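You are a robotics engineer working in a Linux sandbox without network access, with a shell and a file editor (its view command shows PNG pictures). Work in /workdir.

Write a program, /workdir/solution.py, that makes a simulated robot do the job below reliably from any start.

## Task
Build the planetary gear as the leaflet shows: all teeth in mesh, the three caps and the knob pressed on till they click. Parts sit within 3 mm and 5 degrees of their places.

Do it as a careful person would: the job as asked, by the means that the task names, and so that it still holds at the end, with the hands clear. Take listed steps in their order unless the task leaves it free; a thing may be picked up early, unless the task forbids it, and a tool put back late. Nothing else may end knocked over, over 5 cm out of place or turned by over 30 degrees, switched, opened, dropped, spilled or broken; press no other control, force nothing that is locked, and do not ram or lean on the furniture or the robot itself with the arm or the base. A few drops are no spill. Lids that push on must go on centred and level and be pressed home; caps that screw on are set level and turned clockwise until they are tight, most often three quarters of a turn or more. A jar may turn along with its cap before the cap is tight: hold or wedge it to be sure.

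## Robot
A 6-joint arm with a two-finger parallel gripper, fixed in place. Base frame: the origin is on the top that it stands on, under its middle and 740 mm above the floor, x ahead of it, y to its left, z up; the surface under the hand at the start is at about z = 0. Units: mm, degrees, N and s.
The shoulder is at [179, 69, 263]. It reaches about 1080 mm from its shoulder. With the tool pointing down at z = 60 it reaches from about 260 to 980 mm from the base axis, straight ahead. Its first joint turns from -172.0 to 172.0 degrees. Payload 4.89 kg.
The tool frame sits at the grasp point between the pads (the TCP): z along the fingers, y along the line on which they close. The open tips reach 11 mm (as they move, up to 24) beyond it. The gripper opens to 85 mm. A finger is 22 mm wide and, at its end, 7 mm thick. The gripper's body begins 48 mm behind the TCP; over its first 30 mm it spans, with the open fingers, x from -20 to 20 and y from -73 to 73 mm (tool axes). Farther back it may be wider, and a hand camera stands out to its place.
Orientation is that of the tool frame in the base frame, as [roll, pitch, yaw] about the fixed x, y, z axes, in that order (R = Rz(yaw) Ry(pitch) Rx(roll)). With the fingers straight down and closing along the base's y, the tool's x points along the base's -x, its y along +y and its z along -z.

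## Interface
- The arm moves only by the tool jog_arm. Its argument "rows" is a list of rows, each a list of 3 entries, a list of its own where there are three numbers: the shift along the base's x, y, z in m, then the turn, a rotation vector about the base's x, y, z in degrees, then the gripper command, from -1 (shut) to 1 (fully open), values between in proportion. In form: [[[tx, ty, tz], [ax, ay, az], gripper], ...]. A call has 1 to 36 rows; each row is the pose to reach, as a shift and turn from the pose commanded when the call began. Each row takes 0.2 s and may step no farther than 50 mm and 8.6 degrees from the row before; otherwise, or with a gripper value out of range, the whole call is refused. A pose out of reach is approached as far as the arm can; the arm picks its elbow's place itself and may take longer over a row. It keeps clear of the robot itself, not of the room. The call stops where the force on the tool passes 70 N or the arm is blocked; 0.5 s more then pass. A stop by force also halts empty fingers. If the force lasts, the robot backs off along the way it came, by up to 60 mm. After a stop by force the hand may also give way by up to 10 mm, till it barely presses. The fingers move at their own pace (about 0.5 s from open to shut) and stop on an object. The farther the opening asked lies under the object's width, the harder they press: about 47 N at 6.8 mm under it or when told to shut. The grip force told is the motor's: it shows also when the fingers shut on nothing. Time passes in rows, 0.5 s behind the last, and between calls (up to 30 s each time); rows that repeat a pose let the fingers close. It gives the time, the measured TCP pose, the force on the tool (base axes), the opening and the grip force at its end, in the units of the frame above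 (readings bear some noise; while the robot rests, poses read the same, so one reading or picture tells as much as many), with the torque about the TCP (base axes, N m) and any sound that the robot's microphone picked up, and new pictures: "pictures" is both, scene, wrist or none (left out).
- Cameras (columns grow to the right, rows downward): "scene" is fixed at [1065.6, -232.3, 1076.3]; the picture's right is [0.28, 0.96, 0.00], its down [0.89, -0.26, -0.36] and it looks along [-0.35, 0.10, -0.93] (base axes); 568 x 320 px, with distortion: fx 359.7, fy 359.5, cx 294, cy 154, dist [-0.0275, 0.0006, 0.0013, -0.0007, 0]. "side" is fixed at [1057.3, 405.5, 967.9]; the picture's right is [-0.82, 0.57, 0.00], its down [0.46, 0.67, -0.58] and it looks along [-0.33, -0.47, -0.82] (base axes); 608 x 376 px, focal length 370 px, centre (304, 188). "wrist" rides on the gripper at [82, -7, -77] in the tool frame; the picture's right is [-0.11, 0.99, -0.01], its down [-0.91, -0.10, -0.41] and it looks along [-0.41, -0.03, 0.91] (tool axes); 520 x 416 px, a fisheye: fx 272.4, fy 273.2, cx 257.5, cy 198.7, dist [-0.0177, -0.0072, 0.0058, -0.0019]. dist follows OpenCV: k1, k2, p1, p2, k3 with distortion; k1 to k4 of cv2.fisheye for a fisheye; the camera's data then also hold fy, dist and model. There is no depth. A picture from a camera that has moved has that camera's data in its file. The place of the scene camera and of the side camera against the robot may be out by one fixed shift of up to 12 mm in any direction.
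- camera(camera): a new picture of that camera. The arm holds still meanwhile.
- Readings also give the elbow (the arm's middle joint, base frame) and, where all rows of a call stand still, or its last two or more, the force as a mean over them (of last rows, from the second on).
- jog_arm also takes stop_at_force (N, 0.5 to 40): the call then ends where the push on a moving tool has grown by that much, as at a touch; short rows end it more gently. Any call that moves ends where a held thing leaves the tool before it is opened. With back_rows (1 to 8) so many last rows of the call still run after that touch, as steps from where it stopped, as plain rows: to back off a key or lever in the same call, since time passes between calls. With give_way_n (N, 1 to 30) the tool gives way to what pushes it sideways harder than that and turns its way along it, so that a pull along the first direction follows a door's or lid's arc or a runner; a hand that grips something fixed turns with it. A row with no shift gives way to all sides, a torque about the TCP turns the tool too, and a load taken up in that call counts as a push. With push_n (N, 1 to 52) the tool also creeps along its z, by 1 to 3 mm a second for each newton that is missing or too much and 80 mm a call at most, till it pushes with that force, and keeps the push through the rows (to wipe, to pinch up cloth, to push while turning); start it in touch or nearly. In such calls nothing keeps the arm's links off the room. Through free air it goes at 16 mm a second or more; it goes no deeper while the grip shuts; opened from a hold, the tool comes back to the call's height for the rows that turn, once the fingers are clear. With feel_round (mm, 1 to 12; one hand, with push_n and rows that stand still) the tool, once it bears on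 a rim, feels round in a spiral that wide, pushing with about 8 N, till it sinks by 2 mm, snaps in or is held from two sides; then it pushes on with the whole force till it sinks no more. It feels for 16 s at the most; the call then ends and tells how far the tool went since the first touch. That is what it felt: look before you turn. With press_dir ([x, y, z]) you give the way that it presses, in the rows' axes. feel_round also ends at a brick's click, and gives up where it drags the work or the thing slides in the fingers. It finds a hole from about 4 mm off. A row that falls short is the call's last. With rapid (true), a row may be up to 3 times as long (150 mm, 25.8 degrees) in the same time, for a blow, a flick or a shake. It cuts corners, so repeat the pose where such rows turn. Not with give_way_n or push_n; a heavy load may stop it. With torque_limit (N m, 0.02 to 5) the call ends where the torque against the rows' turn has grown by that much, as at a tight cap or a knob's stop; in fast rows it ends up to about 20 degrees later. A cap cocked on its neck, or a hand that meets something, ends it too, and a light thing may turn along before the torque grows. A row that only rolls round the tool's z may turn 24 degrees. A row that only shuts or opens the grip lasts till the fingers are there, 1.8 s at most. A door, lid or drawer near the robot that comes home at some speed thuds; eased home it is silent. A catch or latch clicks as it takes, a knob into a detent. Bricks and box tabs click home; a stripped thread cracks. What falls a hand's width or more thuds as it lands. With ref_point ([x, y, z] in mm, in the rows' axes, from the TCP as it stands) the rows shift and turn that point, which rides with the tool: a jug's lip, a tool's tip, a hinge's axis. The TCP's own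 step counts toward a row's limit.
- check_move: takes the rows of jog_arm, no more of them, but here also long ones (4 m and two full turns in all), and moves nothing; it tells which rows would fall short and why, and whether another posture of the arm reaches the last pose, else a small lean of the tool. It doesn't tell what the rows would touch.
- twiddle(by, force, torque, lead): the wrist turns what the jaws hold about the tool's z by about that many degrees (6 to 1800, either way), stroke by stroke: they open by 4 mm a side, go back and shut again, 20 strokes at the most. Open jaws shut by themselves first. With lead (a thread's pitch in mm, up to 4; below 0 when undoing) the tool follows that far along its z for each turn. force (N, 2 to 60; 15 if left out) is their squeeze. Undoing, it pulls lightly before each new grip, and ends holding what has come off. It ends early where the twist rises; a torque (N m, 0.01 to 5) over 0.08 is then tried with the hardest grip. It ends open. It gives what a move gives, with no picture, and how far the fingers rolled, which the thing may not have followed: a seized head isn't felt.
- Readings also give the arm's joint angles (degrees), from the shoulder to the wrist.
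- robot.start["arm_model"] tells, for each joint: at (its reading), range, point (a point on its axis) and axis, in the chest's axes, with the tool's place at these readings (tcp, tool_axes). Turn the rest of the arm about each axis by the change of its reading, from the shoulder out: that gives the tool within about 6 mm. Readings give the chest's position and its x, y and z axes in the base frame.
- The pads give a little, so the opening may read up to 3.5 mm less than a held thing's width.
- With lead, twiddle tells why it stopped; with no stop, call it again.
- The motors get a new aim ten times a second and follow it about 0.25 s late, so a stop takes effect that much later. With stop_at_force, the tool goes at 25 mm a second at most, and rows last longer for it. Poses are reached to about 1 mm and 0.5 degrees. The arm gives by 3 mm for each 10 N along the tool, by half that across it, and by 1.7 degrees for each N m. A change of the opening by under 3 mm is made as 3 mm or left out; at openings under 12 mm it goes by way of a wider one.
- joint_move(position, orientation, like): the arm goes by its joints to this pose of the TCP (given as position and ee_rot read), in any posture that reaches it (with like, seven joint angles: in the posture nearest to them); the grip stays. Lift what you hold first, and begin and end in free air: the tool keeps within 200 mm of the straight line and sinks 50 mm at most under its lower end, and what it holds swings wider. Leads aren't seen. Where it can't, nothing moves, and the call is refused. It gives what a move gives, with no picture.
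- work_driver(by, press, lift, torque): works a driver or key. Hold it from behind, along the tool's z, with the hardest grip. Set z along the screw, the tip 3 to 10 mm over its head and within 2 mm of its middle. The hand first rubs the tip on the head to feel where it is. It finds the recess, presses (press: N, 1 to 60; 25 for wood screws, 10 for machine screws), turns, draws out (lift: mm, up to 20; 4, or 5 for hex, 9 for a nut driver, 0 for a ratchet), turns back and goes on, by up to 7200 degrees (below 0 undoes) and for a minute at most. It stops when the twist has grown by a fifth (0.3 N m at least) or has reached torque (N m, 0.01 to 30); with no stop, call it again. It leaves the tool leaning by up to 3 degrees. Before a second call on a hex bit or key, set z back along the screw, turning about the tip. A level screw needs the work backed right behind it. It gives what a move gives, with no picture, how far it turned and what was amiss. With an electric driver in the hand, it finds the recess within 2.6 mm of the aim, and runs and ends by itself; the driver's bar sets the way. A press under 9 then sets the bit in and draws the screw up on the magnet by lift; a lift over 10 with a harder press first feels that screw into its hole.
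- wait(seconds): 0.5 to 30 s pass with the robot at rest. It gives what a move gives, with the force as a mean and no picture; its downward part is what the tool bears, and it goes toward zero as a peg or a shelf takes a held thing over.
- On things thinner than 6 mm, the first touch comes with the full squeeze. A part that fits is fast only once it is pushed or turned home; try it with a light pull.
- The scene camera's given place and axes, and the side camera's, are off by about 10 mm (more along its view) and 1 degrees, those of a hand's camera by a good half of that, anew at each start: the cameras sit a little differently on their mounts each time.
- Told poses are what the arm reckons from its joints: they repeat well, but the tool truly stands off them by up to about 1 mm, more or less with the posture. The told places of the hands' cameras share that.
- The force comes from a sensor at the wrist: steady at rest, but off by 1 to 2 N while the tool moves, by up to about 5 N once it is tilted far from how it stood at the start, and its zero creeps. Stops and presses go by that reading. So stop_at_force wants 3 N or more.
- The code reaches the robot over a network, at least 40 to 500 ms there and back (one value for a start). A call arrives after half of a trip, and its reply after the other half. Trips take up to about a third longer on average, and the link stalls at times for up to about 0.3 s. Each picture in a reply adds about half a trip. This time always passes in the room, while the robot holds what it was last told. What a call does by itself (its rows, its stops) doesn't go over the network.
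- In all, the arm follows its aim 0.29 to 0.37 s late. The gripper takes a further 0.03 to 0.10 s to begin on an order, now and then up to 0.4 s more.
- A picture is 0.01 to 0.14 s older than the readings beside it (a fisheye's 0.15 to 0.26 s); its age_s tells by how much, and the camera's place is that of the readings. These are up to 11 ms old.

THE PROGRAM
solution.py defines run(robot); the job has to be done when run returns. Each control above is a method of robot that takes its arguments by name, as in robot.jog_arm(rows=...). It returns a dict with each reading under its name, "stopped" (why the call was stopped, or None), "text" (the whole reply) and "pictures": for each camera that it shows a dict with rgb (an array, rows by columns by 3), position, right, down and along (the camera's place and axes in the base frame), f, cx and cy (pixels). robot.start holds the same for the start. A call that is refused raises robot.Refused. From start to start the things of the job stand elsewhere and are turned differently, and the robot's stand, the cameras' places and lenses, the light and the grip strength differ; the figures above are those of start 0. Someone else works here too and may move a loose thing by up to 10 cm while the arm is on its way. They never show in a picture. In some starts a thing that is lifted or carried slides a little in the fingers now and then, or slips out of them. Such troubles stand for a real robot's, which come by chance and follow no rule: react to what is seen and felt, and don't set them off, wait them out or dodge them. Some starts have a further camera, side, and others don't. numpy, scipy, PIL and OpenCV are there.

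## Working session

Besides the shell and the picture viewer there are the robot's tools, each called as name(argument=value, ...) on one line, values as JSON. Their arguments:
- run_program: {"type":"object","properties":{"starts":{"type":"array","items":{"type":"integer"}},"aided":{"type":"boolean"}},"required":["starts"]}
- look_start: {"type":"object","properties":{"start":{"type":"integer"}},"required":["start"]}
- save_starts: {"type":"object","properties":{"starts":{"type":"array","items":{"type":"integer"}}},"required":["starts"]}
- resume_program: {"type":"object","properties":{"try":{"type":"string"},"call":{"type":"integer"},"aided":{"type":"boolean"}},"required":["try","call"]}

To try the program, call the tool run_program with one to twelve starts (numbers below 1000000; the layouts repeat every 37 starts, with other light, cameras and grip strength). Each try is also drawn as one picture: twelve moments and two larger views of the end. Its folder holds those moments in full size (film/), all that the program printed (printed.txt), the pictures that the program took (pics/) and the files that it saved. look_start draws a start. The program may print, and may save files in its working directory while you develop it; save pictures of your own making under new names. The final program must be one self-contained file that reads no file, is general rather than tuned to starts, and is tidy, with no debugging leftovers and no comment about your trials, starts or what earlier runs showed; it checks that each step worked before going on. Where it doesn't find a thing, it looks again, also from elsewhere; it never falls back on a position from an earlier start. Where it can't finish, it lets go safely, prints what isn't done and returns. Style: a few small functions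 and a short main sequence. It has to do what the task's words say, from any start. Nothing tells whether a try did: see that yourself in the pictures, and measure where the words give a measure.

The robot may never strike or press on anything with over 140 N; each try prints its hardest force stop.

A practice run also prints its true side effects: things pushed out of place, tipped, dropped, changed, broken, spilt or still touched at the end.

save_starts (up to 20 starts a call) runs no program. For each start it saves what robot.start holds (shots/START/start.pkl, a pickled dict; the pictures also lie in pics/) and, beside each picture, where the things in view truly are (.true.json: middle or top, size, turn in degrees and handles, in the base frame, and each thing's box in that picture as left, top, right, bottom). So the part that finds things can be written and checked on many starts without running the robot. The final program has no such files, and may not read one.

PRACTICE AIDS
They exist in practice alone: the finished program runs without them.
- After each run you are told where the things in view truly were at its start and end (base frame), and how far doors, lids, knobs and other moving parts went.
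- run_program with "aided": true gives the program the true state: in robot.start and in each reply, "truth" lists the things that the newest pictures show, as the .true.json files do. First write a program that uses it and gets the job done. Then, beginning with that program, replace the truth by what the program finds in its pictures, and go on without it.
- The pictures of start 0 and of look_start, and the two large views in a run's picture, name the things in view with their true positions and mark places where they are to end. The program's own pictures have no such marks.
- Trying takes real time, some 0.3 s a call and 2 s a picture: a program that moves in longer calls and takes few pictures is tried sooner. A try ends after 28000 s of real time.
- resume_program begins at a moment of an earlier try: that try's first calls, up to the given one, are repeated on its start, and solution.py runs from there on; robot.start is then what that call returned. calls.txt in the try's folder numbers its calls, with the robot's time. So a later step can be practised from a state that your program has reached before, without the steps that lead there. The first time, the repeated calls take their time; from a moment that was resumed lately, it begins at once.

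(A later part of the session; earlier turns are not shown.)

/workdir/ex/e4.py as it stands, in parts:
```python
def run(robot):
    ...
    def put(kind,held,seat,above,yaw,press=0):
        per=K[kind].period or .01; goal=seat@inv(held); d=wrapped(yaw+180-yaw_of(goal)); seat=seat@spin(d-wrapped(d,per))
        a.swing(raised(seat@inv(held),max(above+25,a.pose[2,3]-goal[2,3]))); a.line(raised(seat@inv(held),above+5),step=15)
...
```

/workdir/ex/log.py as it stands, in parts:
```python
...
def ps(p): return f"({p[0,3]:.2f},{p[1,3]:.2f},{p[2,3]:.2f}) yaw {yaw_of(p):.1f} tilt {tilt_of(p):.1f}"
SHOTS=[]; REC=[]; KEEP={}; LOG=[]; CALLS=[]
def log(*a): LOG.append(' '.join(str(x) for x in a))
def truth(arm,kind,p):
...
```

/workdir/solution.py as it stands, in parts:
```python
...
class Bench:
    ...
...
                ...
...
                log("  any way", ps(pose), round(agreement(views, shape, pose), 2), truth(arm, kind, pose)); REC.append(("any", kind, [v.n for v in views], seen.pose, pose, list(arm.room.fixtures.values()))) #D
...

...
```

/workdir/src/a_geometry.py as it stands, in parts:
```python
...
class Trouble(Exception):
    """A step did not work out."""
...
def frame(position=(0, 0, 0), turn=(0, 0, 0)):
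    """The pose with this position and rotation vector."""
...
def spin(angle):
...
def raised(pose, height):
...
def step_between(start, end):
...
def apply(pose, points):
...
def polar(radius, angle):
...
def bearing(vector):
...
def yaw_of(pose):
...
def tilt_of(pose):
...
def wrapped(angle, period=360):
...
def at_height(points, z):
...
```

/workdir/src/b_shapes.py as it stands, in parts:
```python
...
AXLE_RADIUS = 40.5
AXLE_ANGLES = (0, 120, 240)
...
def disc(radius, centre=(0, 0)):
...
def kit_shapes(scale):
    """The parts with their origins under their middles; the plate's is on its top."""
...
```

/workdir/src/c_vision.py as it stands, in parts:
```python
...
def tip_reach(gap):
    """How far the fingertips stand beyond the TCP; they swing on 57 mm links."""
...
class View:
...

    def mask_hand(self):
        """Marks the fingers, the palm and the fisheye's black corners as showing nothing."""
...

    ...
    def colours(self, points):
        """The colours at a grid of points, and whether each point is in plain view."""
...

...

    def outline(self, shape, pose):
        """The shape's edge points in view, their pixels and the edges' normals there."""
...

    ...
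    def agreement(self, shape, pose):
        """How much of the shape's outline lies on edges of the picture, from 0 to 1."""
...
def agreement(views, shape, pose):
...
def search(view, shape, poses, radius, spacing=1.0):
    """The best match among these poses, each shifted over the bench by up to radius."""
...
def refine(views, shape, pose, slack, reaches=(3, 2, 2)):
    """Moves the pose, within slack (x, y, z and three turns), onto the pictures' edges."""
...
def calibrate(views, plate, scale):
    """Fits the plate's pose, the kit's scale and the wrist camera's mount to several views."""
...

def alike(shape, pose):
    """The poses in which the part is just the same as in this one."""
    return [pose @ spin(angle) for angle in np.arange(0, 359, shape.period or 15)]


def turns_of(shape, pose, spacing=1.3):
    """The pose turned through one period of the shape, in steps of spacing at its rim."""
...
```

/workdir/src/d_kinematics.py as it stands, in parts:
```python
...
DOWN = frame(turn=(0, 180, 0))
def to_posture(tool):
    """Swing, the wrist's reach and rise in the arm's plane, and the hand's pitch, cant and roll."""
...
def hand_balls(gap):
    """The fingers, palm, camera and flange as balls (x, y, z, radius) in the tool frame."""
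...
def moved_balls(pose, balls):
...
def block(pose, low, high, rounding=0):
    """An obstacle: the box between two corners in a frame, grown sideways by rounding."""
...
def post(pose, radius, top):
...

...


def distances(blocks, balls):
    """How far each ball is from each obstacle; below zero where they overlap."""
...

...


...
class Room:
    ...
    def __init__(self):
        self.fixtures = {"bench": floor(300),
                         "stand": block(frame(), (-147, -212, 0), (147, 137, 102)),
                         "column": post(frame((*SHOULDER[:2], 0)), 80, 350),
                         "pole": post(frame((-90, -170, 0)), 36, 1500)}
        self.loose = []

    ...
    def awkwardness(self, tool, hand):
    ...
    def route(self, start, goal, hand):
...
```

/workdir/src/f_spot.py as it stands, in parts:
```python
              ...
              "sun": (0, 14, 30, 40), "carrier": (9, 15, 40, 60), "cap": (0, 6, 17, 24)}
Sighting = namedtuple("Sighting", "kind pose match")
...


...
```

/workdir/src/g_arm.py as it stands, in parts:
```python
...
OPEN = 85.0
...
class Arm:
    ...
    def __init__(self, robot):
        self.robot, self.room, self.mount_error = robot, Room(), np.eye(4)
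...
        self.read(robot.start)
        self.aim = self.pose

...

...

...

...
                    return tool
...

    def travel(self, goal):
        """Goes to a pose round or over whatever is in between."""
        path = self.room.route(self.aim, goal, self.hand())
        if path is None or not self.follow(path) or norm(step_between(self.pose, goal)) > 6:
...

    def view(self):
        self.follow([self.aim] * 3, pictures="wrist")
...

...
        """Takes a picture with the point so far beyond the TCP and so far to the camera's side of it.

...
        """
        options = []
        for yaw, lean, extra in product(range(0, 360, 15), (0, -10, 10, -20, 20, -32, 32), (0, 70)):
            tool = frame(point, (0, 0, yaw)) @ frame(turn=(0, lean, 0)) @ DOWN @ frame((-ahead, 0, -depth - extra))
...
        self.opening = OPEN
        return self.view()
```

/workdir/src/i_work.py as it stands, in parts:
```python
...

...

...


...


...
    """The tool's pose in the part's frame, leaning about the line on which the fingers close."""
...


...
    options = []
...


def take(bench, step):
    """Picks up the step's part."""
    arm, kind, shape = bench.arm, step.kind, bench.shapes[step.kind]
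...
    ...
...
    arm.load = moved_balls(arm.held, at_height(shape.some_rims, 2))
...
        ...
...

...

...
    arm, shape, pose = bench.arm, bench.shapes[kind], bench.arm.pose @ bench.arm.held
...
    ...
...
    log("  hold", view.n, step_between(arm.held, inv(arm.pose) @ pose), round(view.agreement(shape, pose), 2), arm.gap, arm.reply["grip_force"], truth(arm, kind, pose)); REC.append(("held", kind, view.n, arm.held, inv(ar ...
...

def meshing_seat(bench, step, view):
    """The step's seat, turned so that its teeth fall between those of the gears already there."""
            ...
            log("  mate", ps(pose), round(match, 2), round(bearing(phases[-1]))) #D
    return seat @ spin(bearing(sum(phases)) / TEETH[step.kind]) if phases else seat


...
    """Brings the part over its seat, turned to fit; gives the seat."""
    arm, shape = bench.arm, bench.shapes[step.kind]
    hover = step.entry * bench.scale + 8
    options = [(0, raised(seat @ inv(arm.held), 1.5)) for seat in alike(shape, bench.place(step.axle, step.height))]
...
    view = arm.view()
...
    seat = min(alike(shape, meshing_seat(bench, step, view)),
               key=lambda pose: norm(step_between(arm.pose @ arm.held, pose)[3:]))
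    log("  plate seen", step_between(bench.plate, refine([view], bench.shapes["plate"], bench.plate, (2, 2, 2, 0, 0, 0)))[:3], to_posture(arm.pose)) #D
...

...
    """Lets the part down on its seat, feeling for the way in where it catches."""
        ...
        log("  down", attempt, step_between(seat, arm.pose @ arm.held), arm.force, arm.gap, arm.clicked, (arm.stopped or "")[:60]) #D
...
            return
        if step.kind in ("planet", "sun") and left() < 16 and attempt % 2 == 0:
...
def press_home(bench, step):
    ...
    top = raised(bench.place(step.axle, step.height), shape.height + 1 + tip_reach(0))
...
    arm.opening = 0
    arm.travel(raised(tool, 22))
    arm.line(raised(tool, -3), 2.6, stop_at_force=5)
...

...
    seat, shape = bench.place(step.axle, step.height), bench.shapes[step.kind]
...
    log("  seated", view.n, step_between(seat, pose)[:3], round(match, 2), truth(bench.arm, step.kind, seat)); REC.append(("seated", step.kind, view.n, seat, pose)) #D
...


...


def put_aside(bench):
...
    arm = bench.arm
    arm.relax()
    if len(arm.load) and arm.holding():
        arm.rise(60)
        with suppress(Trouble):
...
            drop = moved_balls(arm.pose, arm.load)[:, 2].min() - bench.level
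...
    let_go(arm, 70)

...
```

```bash
cd /workdir && cat > ed.py <<'E'
def sub(p,a,b):
    s=open('/workdir/src/'+p).read(); assert s.count(a)==1,(p,a,s.count(a)); open('/workdir/src/'+p,'w').write(s.replace(a,b))
def between(p,a,b,new):
    s=open('/workdir/src/'+p).read(); i=s.index(a); j=s.index(b,i) if b else len(s); open('/workdir/src/'+p,'w').write(s[:i]+new+s[j:])
E
python3 - <<'E'
from ed import *
sub('a_geometry.py',"from copy import copy\n","")
between('c_vision.py',"    def within(","    def mask_hand","")
sub('c_vision.py',"    def outline(self",'''    def light(self, pose, radius):
        """The mean brightness on a circle round the pose's z axis."""
        return self.colours(apply(pose, at_height(disc(radius), 0))[None])[0].mean() + 1

    def outline(self''')
between('g_arm.py',"    def can_reach(","    def travel(",'''    def can_reach(self, goal, hover):
        path = self.room.route(self.pose, raised(goal, hover), self.hand())
        if path is None: log("  no route", to_posture(goal)) #D
        return path and "would fall short" not in self.robot.check_move(rows=self.rows([*path[::-4][::-1], goal]))

    def easiest(self, options, gap, hover, failure):
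        """The best of some (cost, tool pose) options that the arm can come down to from so far above."""
        barred, hand, roll = list(self.misses), hand_balls(gap), to_posture(self.pose)[5]
        for tool in by_cost((cost + self.room.awkwardness(tool, hand) + abs(to_posture(tool)[5] - roll) / 40, tool)
                            for cost, tool in options):
            if len(barred) < 40 and all(norm(step_between(tool, other)) > 12 for other in barred):
                if self.can_reach(tool, hover):
                    if hover: log("  chosen", round(self.room.awkwardness(tool, hand)), to_posture(tool), len(barred)) #D
                    return tool
                barred.append(tool)
        raise Trouble(failure)

''')
between('g_arm.py',"    def hand(self","    def can_reach(",'''    def hand(self):
        return np.vstack([hand_balls(self.gap), self.load])

''')
between('g_arm.py',"        if path is None or not self.follow","    def view(",'''        if path is None or not self.follow(path) or norm(step_between(self.pose, goal)) > 6:
            lost = len(self.load) and not self.holding()
            raise Trouble("the part slipped out of the fingers" if lost else "the arm found no clear way")

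''')
sub('g_arm.py',"        self.load, self.opening, self.clicked = np.zeros((0, 4)), OPEN, False\n","        self.load, self.opening, self.clicked, self.misses = np.zeros((0, 4)), OPEN, False, []\n")
between('g_arm.py',"    def effort(",None,'''    def look_at(self, point, depth, ahead, way=None, slant=0):
        """Takes a picture with the point so far beyond the TCP and so far to the camera's side of it.

        As far as the room allows, the camera looks along the way given and the hand leans by the slant.
        """
        options = []
        for yaw, lean, extra in product(range(0, 360, 15), (0, -10, 10, -20, 20, -32, 32), (0, 70)):
            tool = frame(point, (0, 0, yaw)) @ frame(turn=(0, lean, 0)) @ DOWN @ frame((-ahead, 0, -depth - extra))
            off = 0 if way is None else abs(wrapped(yaw - way))
            options.append((off / 5 + abs(lean - slant) / 2 + extra / 6, tool))
        self.travel(self.easiest(options, OPEN, 0, "the camera cannot get to a place that it has to see"))
        self.opening = OPEN
        return self.view()


''')
E
cat > src/h_bench.py <<'E'
# ---------------------------------------------------------------- what is where on the bench

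# The edge agreement from which a part counts as recognised in a close view.
SURE = {"ring": 0.25, "planet": 0.25, "sun": 0.23, "carrier": 0.4, "cap": 0.5, "knob": 0.33}


class Bench:
    """The plate, the kit's shapes, the parts that lie about and those that are fitted."""

    def __init__(self, arm):
        self.arm, self.loose, self.fitted, self.level = arm, [], {}, -5
        arm.rise(360 - arm.pose[2, 3])
        views = self.find_plate()
        leaflet = match_leaflet(views, leaflet_guesses(self.plate), self.level)
        self.fence_leaflet(leaflet, margin=18)
        self.measure_plate(views[-1])
        self.fence_plate()
        close = arm.look_at(apply(self.leaflet, (65, 0, 110)), 290, -10, yaw_of(self.leaflet))
        self.fence_leaflet(match_leaflet([close], [leaflet], self.level), margin=5)
        self.note(views[-1])
        for side in (-330, 330):
            self.scan(self.beside_plate(0, side))

    def find_plate(self):
        arm = self.arm
        for way in (0, -60, 60, -30):
            views = arm.room_views() + [arm.view()]
            for guess in plate_guesses(views):
                with suppress(Trouble):
                    view = arm.look_at((*guess, 0), 360, -10)
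                    match, self.plate, self.scale = match_plate(view, guess)
                    log("plate guess", guess, match, ps(self.plate)) #D
                    if match > 0.4:
                        return views + [view]
            arm.look_at((*polar(600, way), 0), 420, -10)
        raise Trouble("the base plate is not in sight")

    def fence_leaflet(self, leaflet, margin):
        x, y, way, width = leaflet
        self.leaflet = frame((x, y, self.level), (0, 0, way))
        log("leaflet", ps(self.leaflet), width, len(SHOTS) - 1) #D
        half, depth = width / 2 + 5 + margin, LEAFLET_DEPTH * width
        self.arm.room.fixtures.update(
            face=block(self.leaflet @ frame(turn=(0, -LEAFLET_SLOPE, 0)), (0, -half, -3 * margin),
                       (LEAFLET_LENGTH * width + margin, half, margin)),
            back=block(self.leaflet, (0.3 * width, -half, 0), (depth + margin, half, 0.5 * width)),
            rail=block(self.leaflet, (depth - 10, -2000, -50), (2000, 2000, 90)))

    def measure_plate(self, first):
        """Views the plate from several sides, which also shows how the camera sits on the hand."""
        arm, facing = self.arm, yaw_of(self.arm.pose) + 180
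        arm.room.fixtures["bench"] = floor(85)
        views = [first] + [arm.look_at(self.plate[:3, 3], 150, 20, facing + turn, slant)
                           for turn, slant in ((0, 0), (0, 20), (90, -20), (180, 20), (180, -10))]
        for _ in range(2):
            self.plate, self.scale, arm.mount_error = calibrate(views, self.plate, self.scale)
        self.shapes, self.level = kit_shapes(self.scale), self.plate[2, 3] - 11.5 * self.scale
        self.plate = max(alike(self.shapes["plate"], self.plate),
                         key=lambda pose: agreement(views, self.shapes["axles"], pose))
        log("plate", ps(self.plate), self.scale, step_between(frame(), arm.mount_error), np.array([v.agreement(self.shapes["plate"], self.plate) for v in views])) #D
        if agreement(views, self.shapes["axles"], self.plate) < 0.2:
            raise Trouble("the base plate could not be measured")

    def fence_plate(self):
        body, lugs = np.multiply([(95, 95, 0), (117, 11.5, -5.5)], self.scale)
        fixtures = self.arm.room.fixtures
        fixtures.update(bench=floor(self.level - 0.5), pin=post(self.plate, 4, 27 * self.scale),
                        plate=block(self.plate, (*-body[:2], -20), body),
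                        lugs=block(self.plate, (*-lugs[:2], -20), lugs))
        fixtures.update({angle: post(self.place(angle, 0), 5, 47.5 * self.scale) for angle in AXLE_ANGLES})

    def place(self, axle, height):
        """The pose at a height on one of the axles, or on the middle pin."""
        spot = (0, 0) if axle is None else polar(AXLE_RADIUS, axle)
        return self.plate @ frame(at_height(spot, height) * self.scale)

    def beside_plate(self, back, side):
        """The spot so far from the plate towards the leaflet and along it."""
        return self.plate[:2, 3] + self.leaflet[:2, :2] @ (back, side)

    def scan(self, spot):
        with suppress(Trouble):
            self.note(self.arm.look_at((*spot, self.level), 300, -10))

    def in_sight(self, view, spot):
        """Whether the view shows this spot of the bench and what is round it."""
        point, eye = at_height(spot, self.level + 12), view.pose[:3, 3]
        screens = [self.arm.room.fixtures[name] for name in ("stand", "column", "face", "back", "rail")]
        return (norm(spot - self.plate[:2, 3]) < 680 and norm(spot - eye[:2]) < 1.15 * eye[2]
                and view.colours(point + at_height(disc(22), 0)[None])[1].all()
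                and distances(screens, at_height(np.linspace(point, eye, 40), 0)).min() > 0)

    def is_built_in(self, kind, spot):
        """Whether a blot is explained by the plate or by a part that is fitted."""
        x, y = np.abs(apply(inv(self.plate), (*spot, 0))[:2]) / self.scale
        return (kind == "cap" and max(x, y) < 97 or kind == "carrier" and np.hypot(x, y - 106) < 16
                or any(step.kind == kind and norm(pose[:2, 3] - spot) < 20 for step, pose in self.fitted.items()))

    def note(self, view):
        """Brings the list of loose parts up to date with what the view shows."""
        fresh = []
        for kind, spot, strength in blots(view, self.level, self.scale):
            if not self.is_built_in(kind, spot) and self.in_sight(view, spot):
                pose, match = fit_upright(view, self.shapes[kind], frame((*spot, self.level)), 14)
                pose = pose if match > 0.6 * SURE[kind] else frame((*spot, self.level))
                fresh.append(Sighting(kind, pose, strength + min(match / SURE[kind], 1) / 2))
        unseen = [part for part in self.loose if not self.in_sight(view, part.pose[:2, 3])]
        self.loose = []
        for part in sorted(fresh, key=lambda part: 0.2 * (part.kind == "cap") - part.match) + unseen:
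            if all(norm(part.pose[:2, 3] - other.pose[:2, 3]) > max(14, 0.5 * self.shapes[other.kind].radius + 8)
                   for other in self.loose):
                self.loose.append(part)
        self.fence_loose()
        log("  loose", view.n, " ".join(f"{p.kind}({p.pose[0,3]:.0f},{p.pose[1,3]:.0f}){p.match:.1f}" for p in self.loose if p.match > 0.9)) #D

    def posts(self, kind, pose):
        """The part as obstacles."""
        if kind in ("ring", "carrier"):
            count, *ends = (12, (69, -18, 0), (69, 18, 14)) if kind == "ring" else (3, (0, 0, 0), (AXLE_RADIUS, 0, 10))
            return [block(pose @ spin(360 * k / count), *np.multiply(ends, self.scale), 9 * self.scale)
                    for k in range(count)]
        return [block(pose, (0, 0, bottom), (0, 0, top), norm(outline, axis=1).max())
                for outline, bottom, top in self.shapes[kind].prisms]

    def fence_loose(self, without=None):
        self.loose = [part for part in self.loose if part is not without]
        self.arm.room.loose = [each for part in self.loose if part.match > LIKELY
                               for each in self.posts(part.kind, part.pose)]

    def record(self, step, pose):
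        self.fitted[step] = pose
        self.arm.room.fixtures.update({(step, k): each for k, each in enumerate(self.posts(step.kind, pose))})

    def examine(self, part):
        """Looks closely at a sighting; gives the part's pose and the views that show it."""
        arm, kind, shape = self.arm, part.kind, self.shapes[part.kind]
        self.fence_loose(without=part)
        views = [arm.look_at(part.pose[:3, 3], *((125, 40) if kind == "ring" else (105, 70)))]
        self.note(views[0])
        near = [(norm(seen.pose[:2, 3] - part.pose[:2, 3]), seen) for seen in self.loose if seen.kind == kind]
        for seen in by_cost(pair for pair in near if pair[0] < 35):
            pose = seen.pose
            log("  examine", views[0].n, ps(pose), round(agreement(views, shape, pose), 2)) #D
            if agreement(views, shape, pose) < SURE[kind] + 0.1 * (kind == "cap"):
                facing = yaw_of(arm.pose) + 180
                views += [arm.look_at(pose[:3, 3] + (0, 0, 15), 100, 10, facing + turn, 10) for turn in (0, 120, 240)]
                pose = fit_any_way(views, kind, shape, pose[:3, 3])
                log("  any way", ps(pose), round(agreement(views, shape, pose), 2), truth(arm, kind, pose)); REC.append(("any", kind, [v.n for v in views], seen.pose, pose, dict(arm.room.fixtures).values().__iter__().__length_hint__())) #D
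            if agreement(views, shape, pose) > 0.6 * SURE[kind]:
                pose = self.right_way_up(kind, pose, views)
                self.fence_loose(without=seen)
                return pose, views
        raise Trouble(f"there is no {kind} here")

    def right_way_up(self, kind, pose, views):
        """Settles which end is the top where the outline cannot tell; a cap has a hole under it."""
        height = self.shapes[kind].height
        flipped = pose @ frame((0, 0, height), (180, 0, 0))
        if kind in ("ring", "carrier", "cap") and tilt_of(pose) > 90:
            pose, flipped = flipped, pose
        if kind != "cap":
            return pose
        ends = [(views[0], flipped)]
        if tilt_of(pose) > 45:
            ends = [(self.arm.look_at(end[:3, 3], 70, 0, bearing(end[:, 2]), 20), end) for end in (flipped, pose)]
        plain = [view.light(end, 1) / view.light(end, 5.5) for view, end in ends] + [0.8]
        log("  ends", [v.n for v, _ in ends], np.array(plain)); REC.append(("ends", [(v.n, e) for v, e in ends])) #D
        return pose if plain[0] > plain[1] else flipped

    def find(self, kind):
        """The pose of a loose part of this kind and close views of it; searches the bench if need be."""
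        places = [(0, 0), (0, -330), (0, 330), *product((-130, 90), (-450, -170, 170, 450))]
        empty = []
        while places:
            least = LIKELY - 0.08 * max(9 - len(places), 0)
            parts = by_cost((norm(part.pose[:2, 3] - self.plate[:2, 3]) - 2000 * min(part.match, 1.2), part)
                            for part in self.loose if part.kind == kind and part.match > least
                            and all(norm(part.pose[:2, 3] - spot) > 20 for spot in empty))
            if parts and len(empty) < 15:
                empty.append(parts[0].pose[:2, 3])
                with suppress(Trouble):
                    return self.examine(parts[0])
            else:
                self.scan(self.beside_plate(*places.pop(0)))
        raise Trouble(f"no {kind} is in sight")


E
python3 - <<'E'
from ed import *
sub('h_bench.py',', dict(arm.room.fixtures).values().__iter__().__length_hint__()))',', list(arm.room.fixtures.values())))')
sub('f_spot.py','Sighting = namedtuple("Sighting", "kind pose match")\n','Sighting = namedtuple("Sighting", "kind pose match")\nLIKELY = 1.05   # the match from which a sighting is taken for a real part\n')
sub('d_kinematics.py','def distances(','def floor(level):\n    return post(frame((0, 0, level - 600)), 3000, 600)\n\n\ndef distances(')
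sub('d_kinematics.py','"bench": post(frame((0, 0, -300)), 3000, 600)','"bench": floor(300)')
sub('c_vision.py','def turns_of(','''def alike(shape, pose):
    """The poses in which the part is just the same as in this one."""
    return [pose @ spin(angle) for angle in np.arange(0, 359, shape.period or 15)]


def turns_of(''')
between('i_work.py','# How wide a part is','def meshing_seat(','''PRESSED = ("cap", "knob")

# How wide a part is where it is taken, how far out and up that is, and the hand's ways round.
Grip = namedtuple("Grip", "width out up ways")
GRIPS = {"ring": Grip(18, 68.8, 11.5, (90, -90)), "planet": Grip(20, 0, 21.5, (0,)), "teeth": Grip(49, 0, 6, (0,)),
         "sun": Grip(14, 0, 35, (0, 15)), "carrier": Grip(18, 33, 7.5, (0, 180)),
         "cap": Grip(16, 0, 8.5, (0,)), "knob": Grip(45.5, 0, 15, (0,))}
LEANS = range(-56, 57, 8)
SPARE = 11   # how much wider than a part the fingers open


def is_toppled(kind, pose):
    return tilt_of(pose) > 30 and not GRIPS[kind].out


def grasp_on(grip, way, lean, aside, higher):
    """The tool's pose in the part's frame, leaning about the line on which the fingers close."""
    sine = np.sin(np.radians(lean))
    return (frame((grip.out, 0, grip.up), (0, 0, way))
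            @ frame((aside - 9 * sine, 0, higher + 11 * abs(sine) - 6), (0, lean, 0))
            @ DOWN @ frame((0, 0, -tip_reach(grip.width))))


def plan_grasp(bench, step, pose, grip):
    """The tool's pose for the easiest grasp; where it can be, one that suits the seat as well."""
    arm, shape, hand = bench.arm, bench.shapes[step.kind], hand_balls(grip.width + 8)
    starts, seats, ways = alike(shape, pose), alike(shape, bench.place(step.axle, step.height)), grip.ways
    if is_toppled(step.kind, pose):
        under = frame(apply(pose, (0, 0, grip.up)) - (0, 0, grip.up), (0, 0, bearing(pose[:, 2])))
        starts, seats, ways = [under @ spin(yaw) for yaw in range(0, 360, 15 if tilt_of(pose) > 168 else 180)], [], (0,)
    options = []
    for way, lean, aside, higher in product(ways, LEANS, (0, -6, 6), (0, 4.5)):
        grasp = grasp_on(grip, way, lean, aside, higher)
        cost = 4 * abs(aside) + 12 * higher + 8 * (way == 180)
        cost += min([250, *(arm.room.awkwardness(seat @ grasp, hand) for seat in seats[::len(seats) // 20 + 1])])
        options += [(cost + tilt_of(inv(pose) @ start @ grasp @ DOWN) * (0.5 if seats else 1.5), start @ grasp)
                    for start in starts]
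    return arm.easiest(options, grip.width + SPARE, 30, f"the hand cannot get at the {step.kind}")


def take(bench, step):
    """Picks up the step's part; gives its pose in the tool frame."""
    arm, kind, shape = bench.arm, step.kind, bench.shapes[step.kind]
    pose, views = bench.find(kind)
    *sizes, ways = GRIPS["teeth" if kind == "planet" and tilt_of(pose) > 60 else kind]
    grip = Grip(*np.multiply(sizes, bench.scale), ways)
    grasp = inv(pose) @ plan_grasp(bench, step, pose, grip)
    arm.room.loose += bench.posts(kind, pose)
    arm.opening = grip.width + 24
    lowest = moved_balls(pose @ grasp, hand_balls(grip.width))[:, 2].min()
    arm.travel(raised(pose @ grasp, apply(pose, shape.some_rims)[:, 2].max() - lowest + 16))
    close = arm.view()
    pose = refine([*views, close], shape, pose, (5, 5, 0.3, 0, 0, 5 * (not is_toppled(kind, pose))))
    log("  part", kind, views[0].n, close.n, ps(pose), round(agreement(views, shape, pose), 2), round(close.agreement(shape, pose), 2), truth(arm, kind, pose)); REC.append(("table", kind, views[0].n, close.n, pose)) #D
    if close.agreement(shape, pose) < 0.5 * min(agreement(views, shape, pose), 0.5):
        raise Trouble(f"the {kind} has moved")
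    bench.fence_loose()
    close_on(arm, pose @ grasp, grip.width)
    held = inv(arm.pose) @ pose
    held[1, 3] = inv(grasp)[1, 3]
    arm.load = moved_balls(held, at_height(shape.some_rims, 2))
    arm.rise(25 if norm(pose[:2, 3] - bench.plate[:2, 3]) > 50 + shape.radius else 60)
    if is_toppled(kind, pose):
        raise Trouble(f"the {kind} has to be stood upright first")
    return check_hold(bench, kind, held, arm.view())


def close_on(arm, tool, width):
    """Goes down to a grasp and closes the fingers; one that fails is not tried again."""
    arm.opening = width + SPARE
    arm.misses.append(tool)
    arm.line(raised(tool, arm.aim[2, 3] - tool[2, 3]))
    if not arm.line(tool, 5, stop_at_force=8):
        raise Trouble("the fingers met something beside the part")
    arm.grip(width - 9)
    log("  gripped", arm.gap, round(width, 1), arm.reply["grip_force"]) #D
    if not -3.5 < arm.gap - width < 2.5:
        arm.grip(width + SPARE)
        raise Trouble("the fingers did not get hold of the part")
    arm.misses.pop()


def check_hold(bench, kind, held, view):
    """Sees how the part sits in the fingers now; a round one finds its seat by feel."""
    arm, shape, pose = bench.arm, bench.shapes[kind], bench.arm.pose @ held
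    if not arm.holding():
        raise Trouble("the part slipped out of the fingers")
    if kind in PRESSED:
        return held
    droop = 3 * bool(GRIPS[kind].out)
    poses = [pose] if droop else turns_of(shape, pose @ spin(-shape.period / 2), 0.8)
    pose = search(view, shape, [raised(pose, -slide) for pose in poses for slide in (0, 3, 6, 9)], 4, 0.5)
    pose = refine([view], shape, pose, (3, 3, 3, droop, droop, 3), (6, 4, 3, 2, 2))
    log("  hold", view.n, step_between(held, inv(arm.pose) @ pose), round(view.agreement(shape, pose), 2), arm.gap, arm.reply["grip_force"], truth(arm, kind, pose)); REC.append(("held", kind, view.n, held, inv(arm.pose) @ pose)) #D
    if view.agreement(shape, pose) < 0.6 * SURE[kind]:
        raise Trouble(f"the {kind} has shifted in the fingers")
    return inv(arm.pose) @ pose


''')
between('i_work.py','    seats = alike(shape, bench.place(step.axle, step.height))\n    costs','    view = arm.view()\n    held = check_hold','''    options = [(0, raised(seat @ inv(held), 1.5)) for seat in alike(shape, bench.place(step.axle, step.height))]
    tool = arm.easiest(options, arm.gap + 6, hover, f"the {step.kind} has to be taken another way for its seat")
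    arm.travel(raised(tool, hover - 1.5))
''')
sub('i_work.py','        if left() < 2.5:\n','        if left() < 2.5 or arm.clicked:\n')
between('i_work.py','    tool = min((pose @ DOWN for pose','    arm.opening = 0\n','''    tool = arm.easiest([(0, pose @ DOWN) for pose in alike(shape, top)], 0, 22, f"the {step.kind} is out of reach")
''')
between('i_work.py','def is_seated(',None,'''def seated_pose(bench, step, view):
    """The pose of the step's part if the view shows it in its place, else None."""
    seat, shape = bench.place(step.axle, step.height), bench.shapes[step.kind]
    pose, match = fit_upright(view, shape, seat, 1)
    log("  seated", view.n, step_between(seat, pose)[:3], round(match, 2), truth(bench.arm, step.kind, seat)); REC.append(("seated", step.kind, view.n, seat, pose)) #D
    if step.kind == "cap":
        carrier_arm = bench.place(None, step.height) @ frame((*polar(25 * bench.scale, step.axle), 0))
        log("  darkness", view.light(raised(seat, shape.height), 5) / view.light(carrier_arm, 3)) #D
        match *= view.light(raised(seat, shape.height), 5) < 0.6 * view.light(carrier_arm, 3)
    return pose if match > 0.65 * SURE[step.kind] and norm(step_between(seat, pose)[:3]) < 2.5 else None


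def resting_grasps(bench):
    """Tool poses that set the load down on the freest spots beside the plate, and how far it then leans."""
    arm, options = bench.arm, []
    spots = np.array([bench.beside_plate(*place) for place in product((-60, 0, 60), range(-330, 331, 30))])
    room = distances([*arm.room.fixtures.values(), *arm.room.loose][1:], at_height(at_height(spots, 0), 0)).min(0)
    size = norm(arm.load[:, :3] - arm.load[:, :3].mean(0), axis=1).max()
    crowding = np.maximum(size + 55 - room, 0) + np.abs(norm(spots, axis=1) - 620) / 15
    for spot, yaw, lean in product(by_cost(zip(crowding, spots))[:6], range(0, 360, 30), LEANS):
        turn = spin(yaw) @ frame(turn=(0, lean, 0)) @ DOWN
        balls = moved_balls(turn, arm.hand())
        foot = (*moved_balls(turn, arm.load)[:, :2].mean(0), (balls[:, 2] - balls[:, 3]).min())
        options.append((3 * tilt_of(turn @ arm.held), frame(at_height(spot, bench.level + 2) - foot) @ turn))
    return options


def put_aside(bench):
    """Sets down what the hand still holds, as upright as it can, and lets go."""
    arm = bench.arm
    arm.relax()
    if len(arm.load) and arm.holding():
        arm.rise(60)
        with suppress(Trouble):
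            arm.travel(raised(arm.easiest(resting_grasps(bench), arm.gap + 8, 20, "there is no free spot"), 20))
        if arm.holding():
            drop = moved_balls(arm.pose, arm.load)[:, 2].min() - bench.level
            arm.line(raised(arm.aim, -drop - 4), 3, stop_at_force=5)
            log("  aside", arm.stopped, arm.force, tilt_of(arm.pose @ arm.held)) #D
    let_go(arm, 70)


def put_on(bench, step):
    arm = bench.arm
    seat, held = carry(bench, step, take(bench, step))
    arm.clicked = False
    lower(bench, step, seat, held)
    let_go(arm, 25 if step.kind in PRESSED else 50)


def fit(bench, step):
    """Does one step of the leaflet, beginning it anew when something goes wrong."""
    arm = bench.arm
    for _ in range(10):
        log("STEP", step, arm.reply["t"]) #D
        arm.clicked = False
        try:
            put_on(bench, step)
        except Trouble as trouble:
            print(f"Going on with the {step.kind}: {trouble}.")
            log("TROUBLE", trouble, arm.reply["t"], arm.reply.get("heard")) #D
            put_aside(bench)
            bench.scan(arm.pose[:2, 3])
        view = arm.look_at(bench.place(step.axle, step.height)[:3, 3], 100, 30)
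        pose = seated_pose(bench, step, view)
        if pose is not None:
            if step.kind in PRESSED and not arm.clicked:
                press_home(bench, step)
            return bench.record(step, pose)
        bench.note(view)
    raise Trouble(f"the {step.kind} could not be fitted")


def run(robot):
    arm, todo = Arm(robot), list(STEPS)
    try:
        bench = Bench(arm)
        KEEP["bench"] = bench #D
        while todo:
            fit(bench, todo[0])
            todo.pop(0)
        print("The planetary gear is built.")
    except (Trouble, robot.Refused) as trouble:
        print(f"Stopped: {trouble}. Not fitted: {', '.join(step.kind for step in todo)}.")
    arm.rise(60)
''')
# the held pose lives in the arm
s=open('src/i_work.py').read()
s=s.replace('"""Picks up the step\'s part; gives its pose in the tool frame."""','"""Picks up the step\'s part."""')
s=s.replace('''    held = inv(arm.pose) @ pose
    held[1, 3] = inv(grasp)[1, 3]
    arm.load = moved_balls(held,''','''    arm.held = inv(arm.pose) @ pose
    arm.held[1, 3] = inv(grasp)[1, 3]
    arm.load = moved_balls(arm.held,''')
s=s.replace('    return check_hold(bench, kind, held, arm.view())','    check_hold(bench, kind, arm.view())')
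s=s.replace('def check_hold(bench, kind, held, view):','def check_hold(bench, kind, view):').replace('bench.arm.pose @ held\n','bench.arm.pose @ bench.arm.held\n').replace('        return held\n','        return\n').replace('    return inv(arm.pose) @ pose\n','    arm.held = inv(arm.pose) @ pose\n')
s=s.replace('step_between(held,','step_between(arm.held,').replace('view.n, held,','view.n, arm.held,')
s=s.replace('def carry(bench, step, held):','def carry(bench, step):').replace('gives the seat and how the part is held.','gives the seat.').replace('    held = check_hold(bench, step.kind, held, view)','    check_hold(bench, step.kind, view)').replace('    return seat, held','    return seat')
s=s.replace('inv(held)','inv(arm.held)').replace('@ held','@ arm.held').replace('def lower(bench, step, seat, held):','def lower(bench, step, seat):')
s=s.replace('''def put_on(bench, step):
    arm = bench.arm
    seat, held = carry(bench, step, take(bench, step))
    arm.clicked = False
    lower(bench, step, seat, held)
    let_go(arm, 25 if step.kind in PRESSED else 50)


''','').replace('            put_on(bench, step)\n','''            take(bench, step)
            lower(bench, step, carry(bench, step))
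            let_go(arm, 50)
''')
open('src/i_work.py','w').write(s)
sub('g_arm.py',"        self.load, self.opening, self.clicked, self.misses = np.zeros((0, 4)), OPEN, False, []\n","        self.held, self.load = np.eye(4), np.zeros((0, 4))   # a held part's pose and balls in the tool frame\n        self.opening, self.clicked, self.misses = OPEN, False, []\n")
sub('d_kinematics.py','''{"stand": block(frame(), (-147, -212, 0), (147, 137, 102)),''','''{"bench": floor(300),
                         "stand": block(frame(), (-147, -212, 0), (147, 137, 102)),''')
sub('d_kinematics.py','''36, 1500),
                         "bench": floor(300)}''','36, 1500)}')
E
./build.sh dev
```

```text
1289 solution.py
unused: ['__getattr__']
```

run_program(starts=[1,5,7,18,22,28], aided=true)

```text
start 1: the program ran to its end; ended at 1176 s after 621 calls; force stops 0; side effects: none; picture: runs/017_start1/film.png
truly, at the start (base frame, mm): ring gear middle [683.0, -172.0, 0.0], turned 49.0 degrees; planet gear middle [805.0, 622.0, 6.0], turned -87.0 degrees; planet gear middle [783.0, 319.0, 6.0], turned 43.0 degrees; planet gear middle [626.0, 331.0, 6.0], turned 61.0 degrees; sun gear middle [686.0, 33.0, 26.0], turned -141.0 degrees; planet carrier middle [674.0, 509.0, -2.0], turned 21.0 degrees; axle cap middle [899.0, 239.0, 1.0], turned -138.0 degrees; axle cap middle [761.0, 51.0, 1.0], turned -52.0 degrees; axle cap middle [872.0, 54.0, 1.0], turned -90.0 degrees; drive knob middle [910.0, 557.0, 5.0], turned -106.0 degrees; gear leaflet middle [461.0, 272.0, 124.0], turned 83.0 degrees
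truly, at the end (base frame, mm): ring gear middle [746.0, 187.0, 12.0], turned 99.0 degrees; planet gear middle [805.0, 622.0, 6.0], turned -87.0 degrees; planet gear middle [735.0, 215.0, 17.0], turned 58.0 degrees; planet gear middle [706.0, -141.0, 6.0], turned 108.0 degrees; sun gear middle [686.0, 33.0, 26.0], turned -141.0 degrees; planet carrier middle [674.0, 509.0, -2.0], turned 21.0 degrees; axle cap middle [899.0, 239.0, 1.0], turned -138.0 degrees; axle cap middle [761.0, 51.0, 1.0], turned -52.0 degrees; axle cap middle [872.0, 54.0, 1.0], turned -90.0 degrees; drive knob middle [910.0, 557.0, 5.0], turned -106.0 degrees; gear leaflet middle [461.0, 272.0, 124.0], turned 83.0 degrees
Going on with the planet: the part slipped out of the fingers.
Going on with the planet: the planet does not go down on its seat.
Going on with the planet: the planet does not go down on its seat.
Going on with the planet: the hand cannot get at the planet.
Going on with the planet: the planet does not go down on its seat.
Going on with the planet: the planet does not go down on its seat.
Going on with the planet: the planet does not go down on its seat.
Going on with the planet: the planet does not go down on its seat.
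Going on with the planet: the planet does not go down on its seat.
Going on with the planet: the planet does not go down on its seat.
Stopped: the planet could not be fitted. Not fitted: planet, planet, planet, sun, carrier, cap, cap, cap, knob.

start 5: the program ran to its end; ended at 468 s after 303 calls; force stops 0; side effects: none; picture: runs/017_start5/film.png
truly, at the start (base frame, mm): ring gear middle [836.0, -252.0, -3.0], turned -79.0 degrees; planet gear middle [549.0, -359.0, 3.0], turned 23.0 degrees; planet gear middle [508.0, -78.0, 3.0], turned 133.0 degrees; planet gear middle [273.0, -268.0, 3.0], turned -50.0 degrees; sun gear middle [433.0, -238.0, 24.0], turned -68.0 degrees; planet carrier middle [420.0, 8.0, -5.0], turned -79.0 degrees; axle cap middle [885.0, -33.0, -2.0], turned -139.0 degrees; axle cap middle [618.0, -389.0, -2.0], turned -21.0 degrees; axle cap middle [296.0, -452.0, -2.0], turned 133.0 degrees; drive knob middle [728.0, -115.0, 2.0], turned -62.0 degrees; gear leaflet middle [607.0, -513.0, 125.0], turned -175.0 degrees
truly, at the end (base frame, mm): ring gear middle [582.0, -236.0, 9.0], turned -144.0 degrees; planet gear middle [586.0, -276.0, 15.0], turned 25.0 degrees; planet gear middle [615.0, -213.0, 15.0], turned -166.0 degrees; planet gear middle [545.0, -219.0, 15.0], turned -71.0 degrees; sun gear middle [582.0, -236.0, 36.0], turned -13.0 degrees; planet carrier middle [590.0, -230.0, 33.0], turned -55.0 degrees; axle cap middle [545.0, -219.0, 47.0], turned -42.0 degrees; axle cap middle [585.0, -276.0, 47.0], turned -17.0 degrees; axle cap middle [615.0, -213.0, 47.0], turned 125.0 degrees; drive knob middle [582.0, -236.0, 72.0], turned -83.0 degrees; gear leaflet middle [607.0, -516.0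, 125.0], turned -175.0 degrees
The planetary gear is built.

start 7: the program ran to its end; ended at 484 s after 321 calls; force stops 0; side effects: none; picture: runs/017_start7/film.png
truly, at the start (base frame, mm): ring gear middle [427.0, -794.0, 0.0], turned -60.0 degrees; planet gear middle [210.0, -345.0, 5.0], turned 164.0 degrees; planet gear middle [30.0, -608.0, 5.0], turned -37.0 degrees; planet gear middle [57.0, -489.0, 5.0], turned -151.0 degrees; sun gear middle [149.0, -470.0, 25.0], turned 168.0 degrees; planet carrier middle [-23.0, -276.0, -2.0], turned -161.0 degrees; axle cap middle [289.0, -829.0, 0.0], turned -153.0 degrees; axle cap middle [290.0, -723.0, 0.0], turned 20.0 degrees; axle cap middle [344.0, -561.0, 0.0], turned -131.0 degrees; drive knob middle [183.0, -707.0, 5.0], turned -79.0 degrees
truly, at the end (base frame, mm): ring gear middle [214.0, -591.0, 11.0], turned -75.0 degrees; planet gear middle [204.0, -554.0, 17.0], turned 93.0 degrees; planet gear middle [252.0, -601.0, 17.0], turned -51.0 degrees; planet gear middle [187.0, -619.0, 17.0], turned -171.0 degrees; sun gear middle [215.0, -591.0, 37.0], turned -179.0 degrees; planet carrier middle [224.0, -593.0, 34.0], turned -104.0 degrees; axle cap middle [204.0, -554.0, 47.0], turned -51.0 degrees; axle cap middle [252.0, -601.0, 47.0], turned 55.0 degrees; axle cap middle [187.0, -619.0, 47.0], turned -129.0 degrees; drive knob middle [215.0, -591.0, 71.0], turned -94.0 degrees; gear leaflet middle [30.0, -805.0, 124.0], turned 133.0 degrees
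The planetary gear is built.

start 18: the program ran to its end; ended at 598 s after 317 calls; force stops 0; side effects: none; picture: runs/017_start18/film.png
truly, at the start (base frame, mm): ring gear middle [668.0, -95.0, 5.0], turned 45.0 degrees; planet gear middle [730.0, 449.0, 11.0], turned 109.0 degrees; planet gear middle [629.0, 752.0, 11.0], turned 66.0 degrees; planet gear middle [901.0, 568.0, 11.0], turned 67.0 degrees; sun gear middle [779.0, 146.0, 31.0], turned -167.0 degrees; planet carrier middle [436.0, 624.0, 3.0], turned 23.0 degrees; axle cap middle [646.0, 187.0, 6.0], turned -90.0 degrees; axle cap middle [571.0, 417.0, 6.0], turned -42.0 degrees; axle cap middle [833.0, 27.0, 6.0], turned -141.0 degrees; drive knob middle [616.0, 154.0, 10.0], turned 133.0 degrees; gear leaflet middle [374.0, 199.0, 135.0], turned 92.0 degrees
truly, at the end (base frame, mm): ring gear middle [664.0, 288.0, 17.0], turned 156.0 degrees; planet gear middle [625.0, 288.0, 23.0], turned 74.0 degrees; planet gear middle [684.0, 322.0, 23.0], turned 50.0 degrees; planet gear middle [684.0, 254.0, 23.0], turned 122.0 degrees; sun gear middle [664.0, 288.0, 43.0], turned -106.0 degrees; planet carrier middle [669.0, 297.0, 41.0], turned -29.0 degrees; axle cap middle [684.0, 322.0, 54.0], turned -111.0 degrees; axle cap middle [625.0, 287.0, 54.0], turned 22.0 degrees; axle cap middle [684.0, 254.0, 54.0], turned -171.0 degrees; drive knob middle [664.0, 288.0, 78.0], turned 130.0 degrees; gear leaflet middle [374.0, 199.0, 135.0], turned 92.0 degrees
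The planetary gear is built.

start 22: the program ran to its end; ended at 621 s after 308 calls; force stops 0; side effects: none; picture: runs/017_start22/film.png
truly, at the start (base frame, mm): ring gear middle [176.0, -712.0, 6.0], turned -156.0 degrees; planet gear middle [611.0, -523.0, 12.0], turned 179.0 degrees; planet gear middle [818.0, -388.0, 12.0], turned -60.0 degrees; planet gear middle [703.0, -408.0, 12.0], turned -78.0 degrees; sun gear middle [124.0, -884.0, 33.0], turned 26.0 degrees; planet carrier middle [590.0, -431.0, 4.0], turned -157.0 degrees; axle cap middle [422.0, -799.0, 7.0], turned -135.0 degrees; axle cap middle [277.0, -854.0, 7.0], turned -115.0 degrees; axle cap middle [647.0, -619.0, 7.0], turned 63.0 degrees; drive knob middle [567.0, -672.0, 11.0], turned 21.0 degrees; gear leaflet middle [263.0, -365.0, 142.0], turned 43.0 degrees
truly, at the end (base frame, mm): ring gear middle [436.0, -585.0, 18.0], turned 46.0 degrees; planet gear middle [409.0, -555.0, 24.0], turned 146.0 degrees; planet gear middle [476.0, -578.0, 24.0], turned -119.0 degrees; planet gear middle [423.0, -624.0, 24.0], turned 171.0 degrees; sun gear middle [436.0, -586.0, 45.0], turned 22.0 degrees; planet carrier middle [433.0, -595.0, 42.0], turned 161.0 degrees; axle cap middle [409.0, -555.0, 55.0], turned 124.0 degrees; axle cap middle [476.0, -578.0, 55.0], turned -146.0 degrees; axle cap middle [423.0, -624.0, 55.0], turned 95.0 degrees; drive knob middle [436.0, -586.0, 81.0], turned 1.0 degrees; gear leaflet middle [263.0, -365.0, 142.0], turned 43.0 degrees
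The planetary gear is built.

start 28: the program ran to its end; ended at 1781 s after 1052 calls; force stops 0; side effects: none; picture: runs/017_start28/film.png
truly, at the start (base frame, mm): ring gear middle [618.0, 55.0, -1.0], turned -91.0 degrees; planet gear middle [845.0, 482.0, 5.0], turned 87.0 degrees; planet gear middle [604.0, 675.0, 5.0], turned -25.0 degrees; planet gear middle [772.0, 453.0, 5.0], turned -116.0 degrees; sun gear middle [732.0, -33.0, 25.0], turned -176.0 degrees; planet carrier middle [619.0, 467.0, -3.0], turned 16.0 degrees; axle cap middle [563.0, 152.0, 0.0], turned -85.0 degrees; axle cap middle [941.0, 138.0, 0.0], turned -27.0 degrees; axle cap middle [837.0, -120.0, 0.0], turned 23.0 degrees; drive knob middle [596.0, 304.0, 4.0], turned -110.0 degrees; gear leaflet middle [448.0, 292.0, 127.0], turned 85.0 degrees
truly, at the end (base frame, mm): ring gear middle [735.0, 266.0, 10.0], turned -132.0 degrees; planet gear middle [751.0, 231.0, 16.0], turned 49.0 degrees; planet gear middle [757.0, 297.0, 16.0], turned -120.0 degrees; planet gear middle [696.0, 270.0, 16.0], turned -118.0 degrees; sun gear middle [735.0, 267.0, 36.0], turned -149.0 degrees; planet carrier middle [726.0, 267.0, 33.0], turned 85.0 degrees; axle cap middle [601.0, 158.0, 0.0], turned 76.0 degrees; axle cap middle [697.0, 270.0, 46.0], turned -1.0 degrees; axle cap middle [751.0, 231.0, 46.0], turned 34.0 degrees; drive knob middle [596.0, 304.0, 4.0], turned -110.0 degrees; gear leaflet middle [448.0, 292.0, 127.0], turned 85.0 degrees
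Going on with the carrier: the carrier has moved.
Going on with the carrier: the part slipped out of the fingers.
Going on with the carrier: no carrier is in sight.
Going on with the cap: the part slipped out of the fingers.
Going on with the cap: no cap is in sight.
Going on with the cap: no cap is in sight.
Going on with the cap: no cap is in sight.
Going on with the cap: no cap is in sight.
Going on with the cap: no cap is in sight.
Going on with the cap: no cap is in sight.
Going on with the cap: no cap is in sight.
Going on with the cap: no cap is in sight.
Going on with the cap: no cap is in sight.
Going on with the cap: no cap is in sight.
Stopped: the cap could not be fitted. Not fitted: cap, knob.
```

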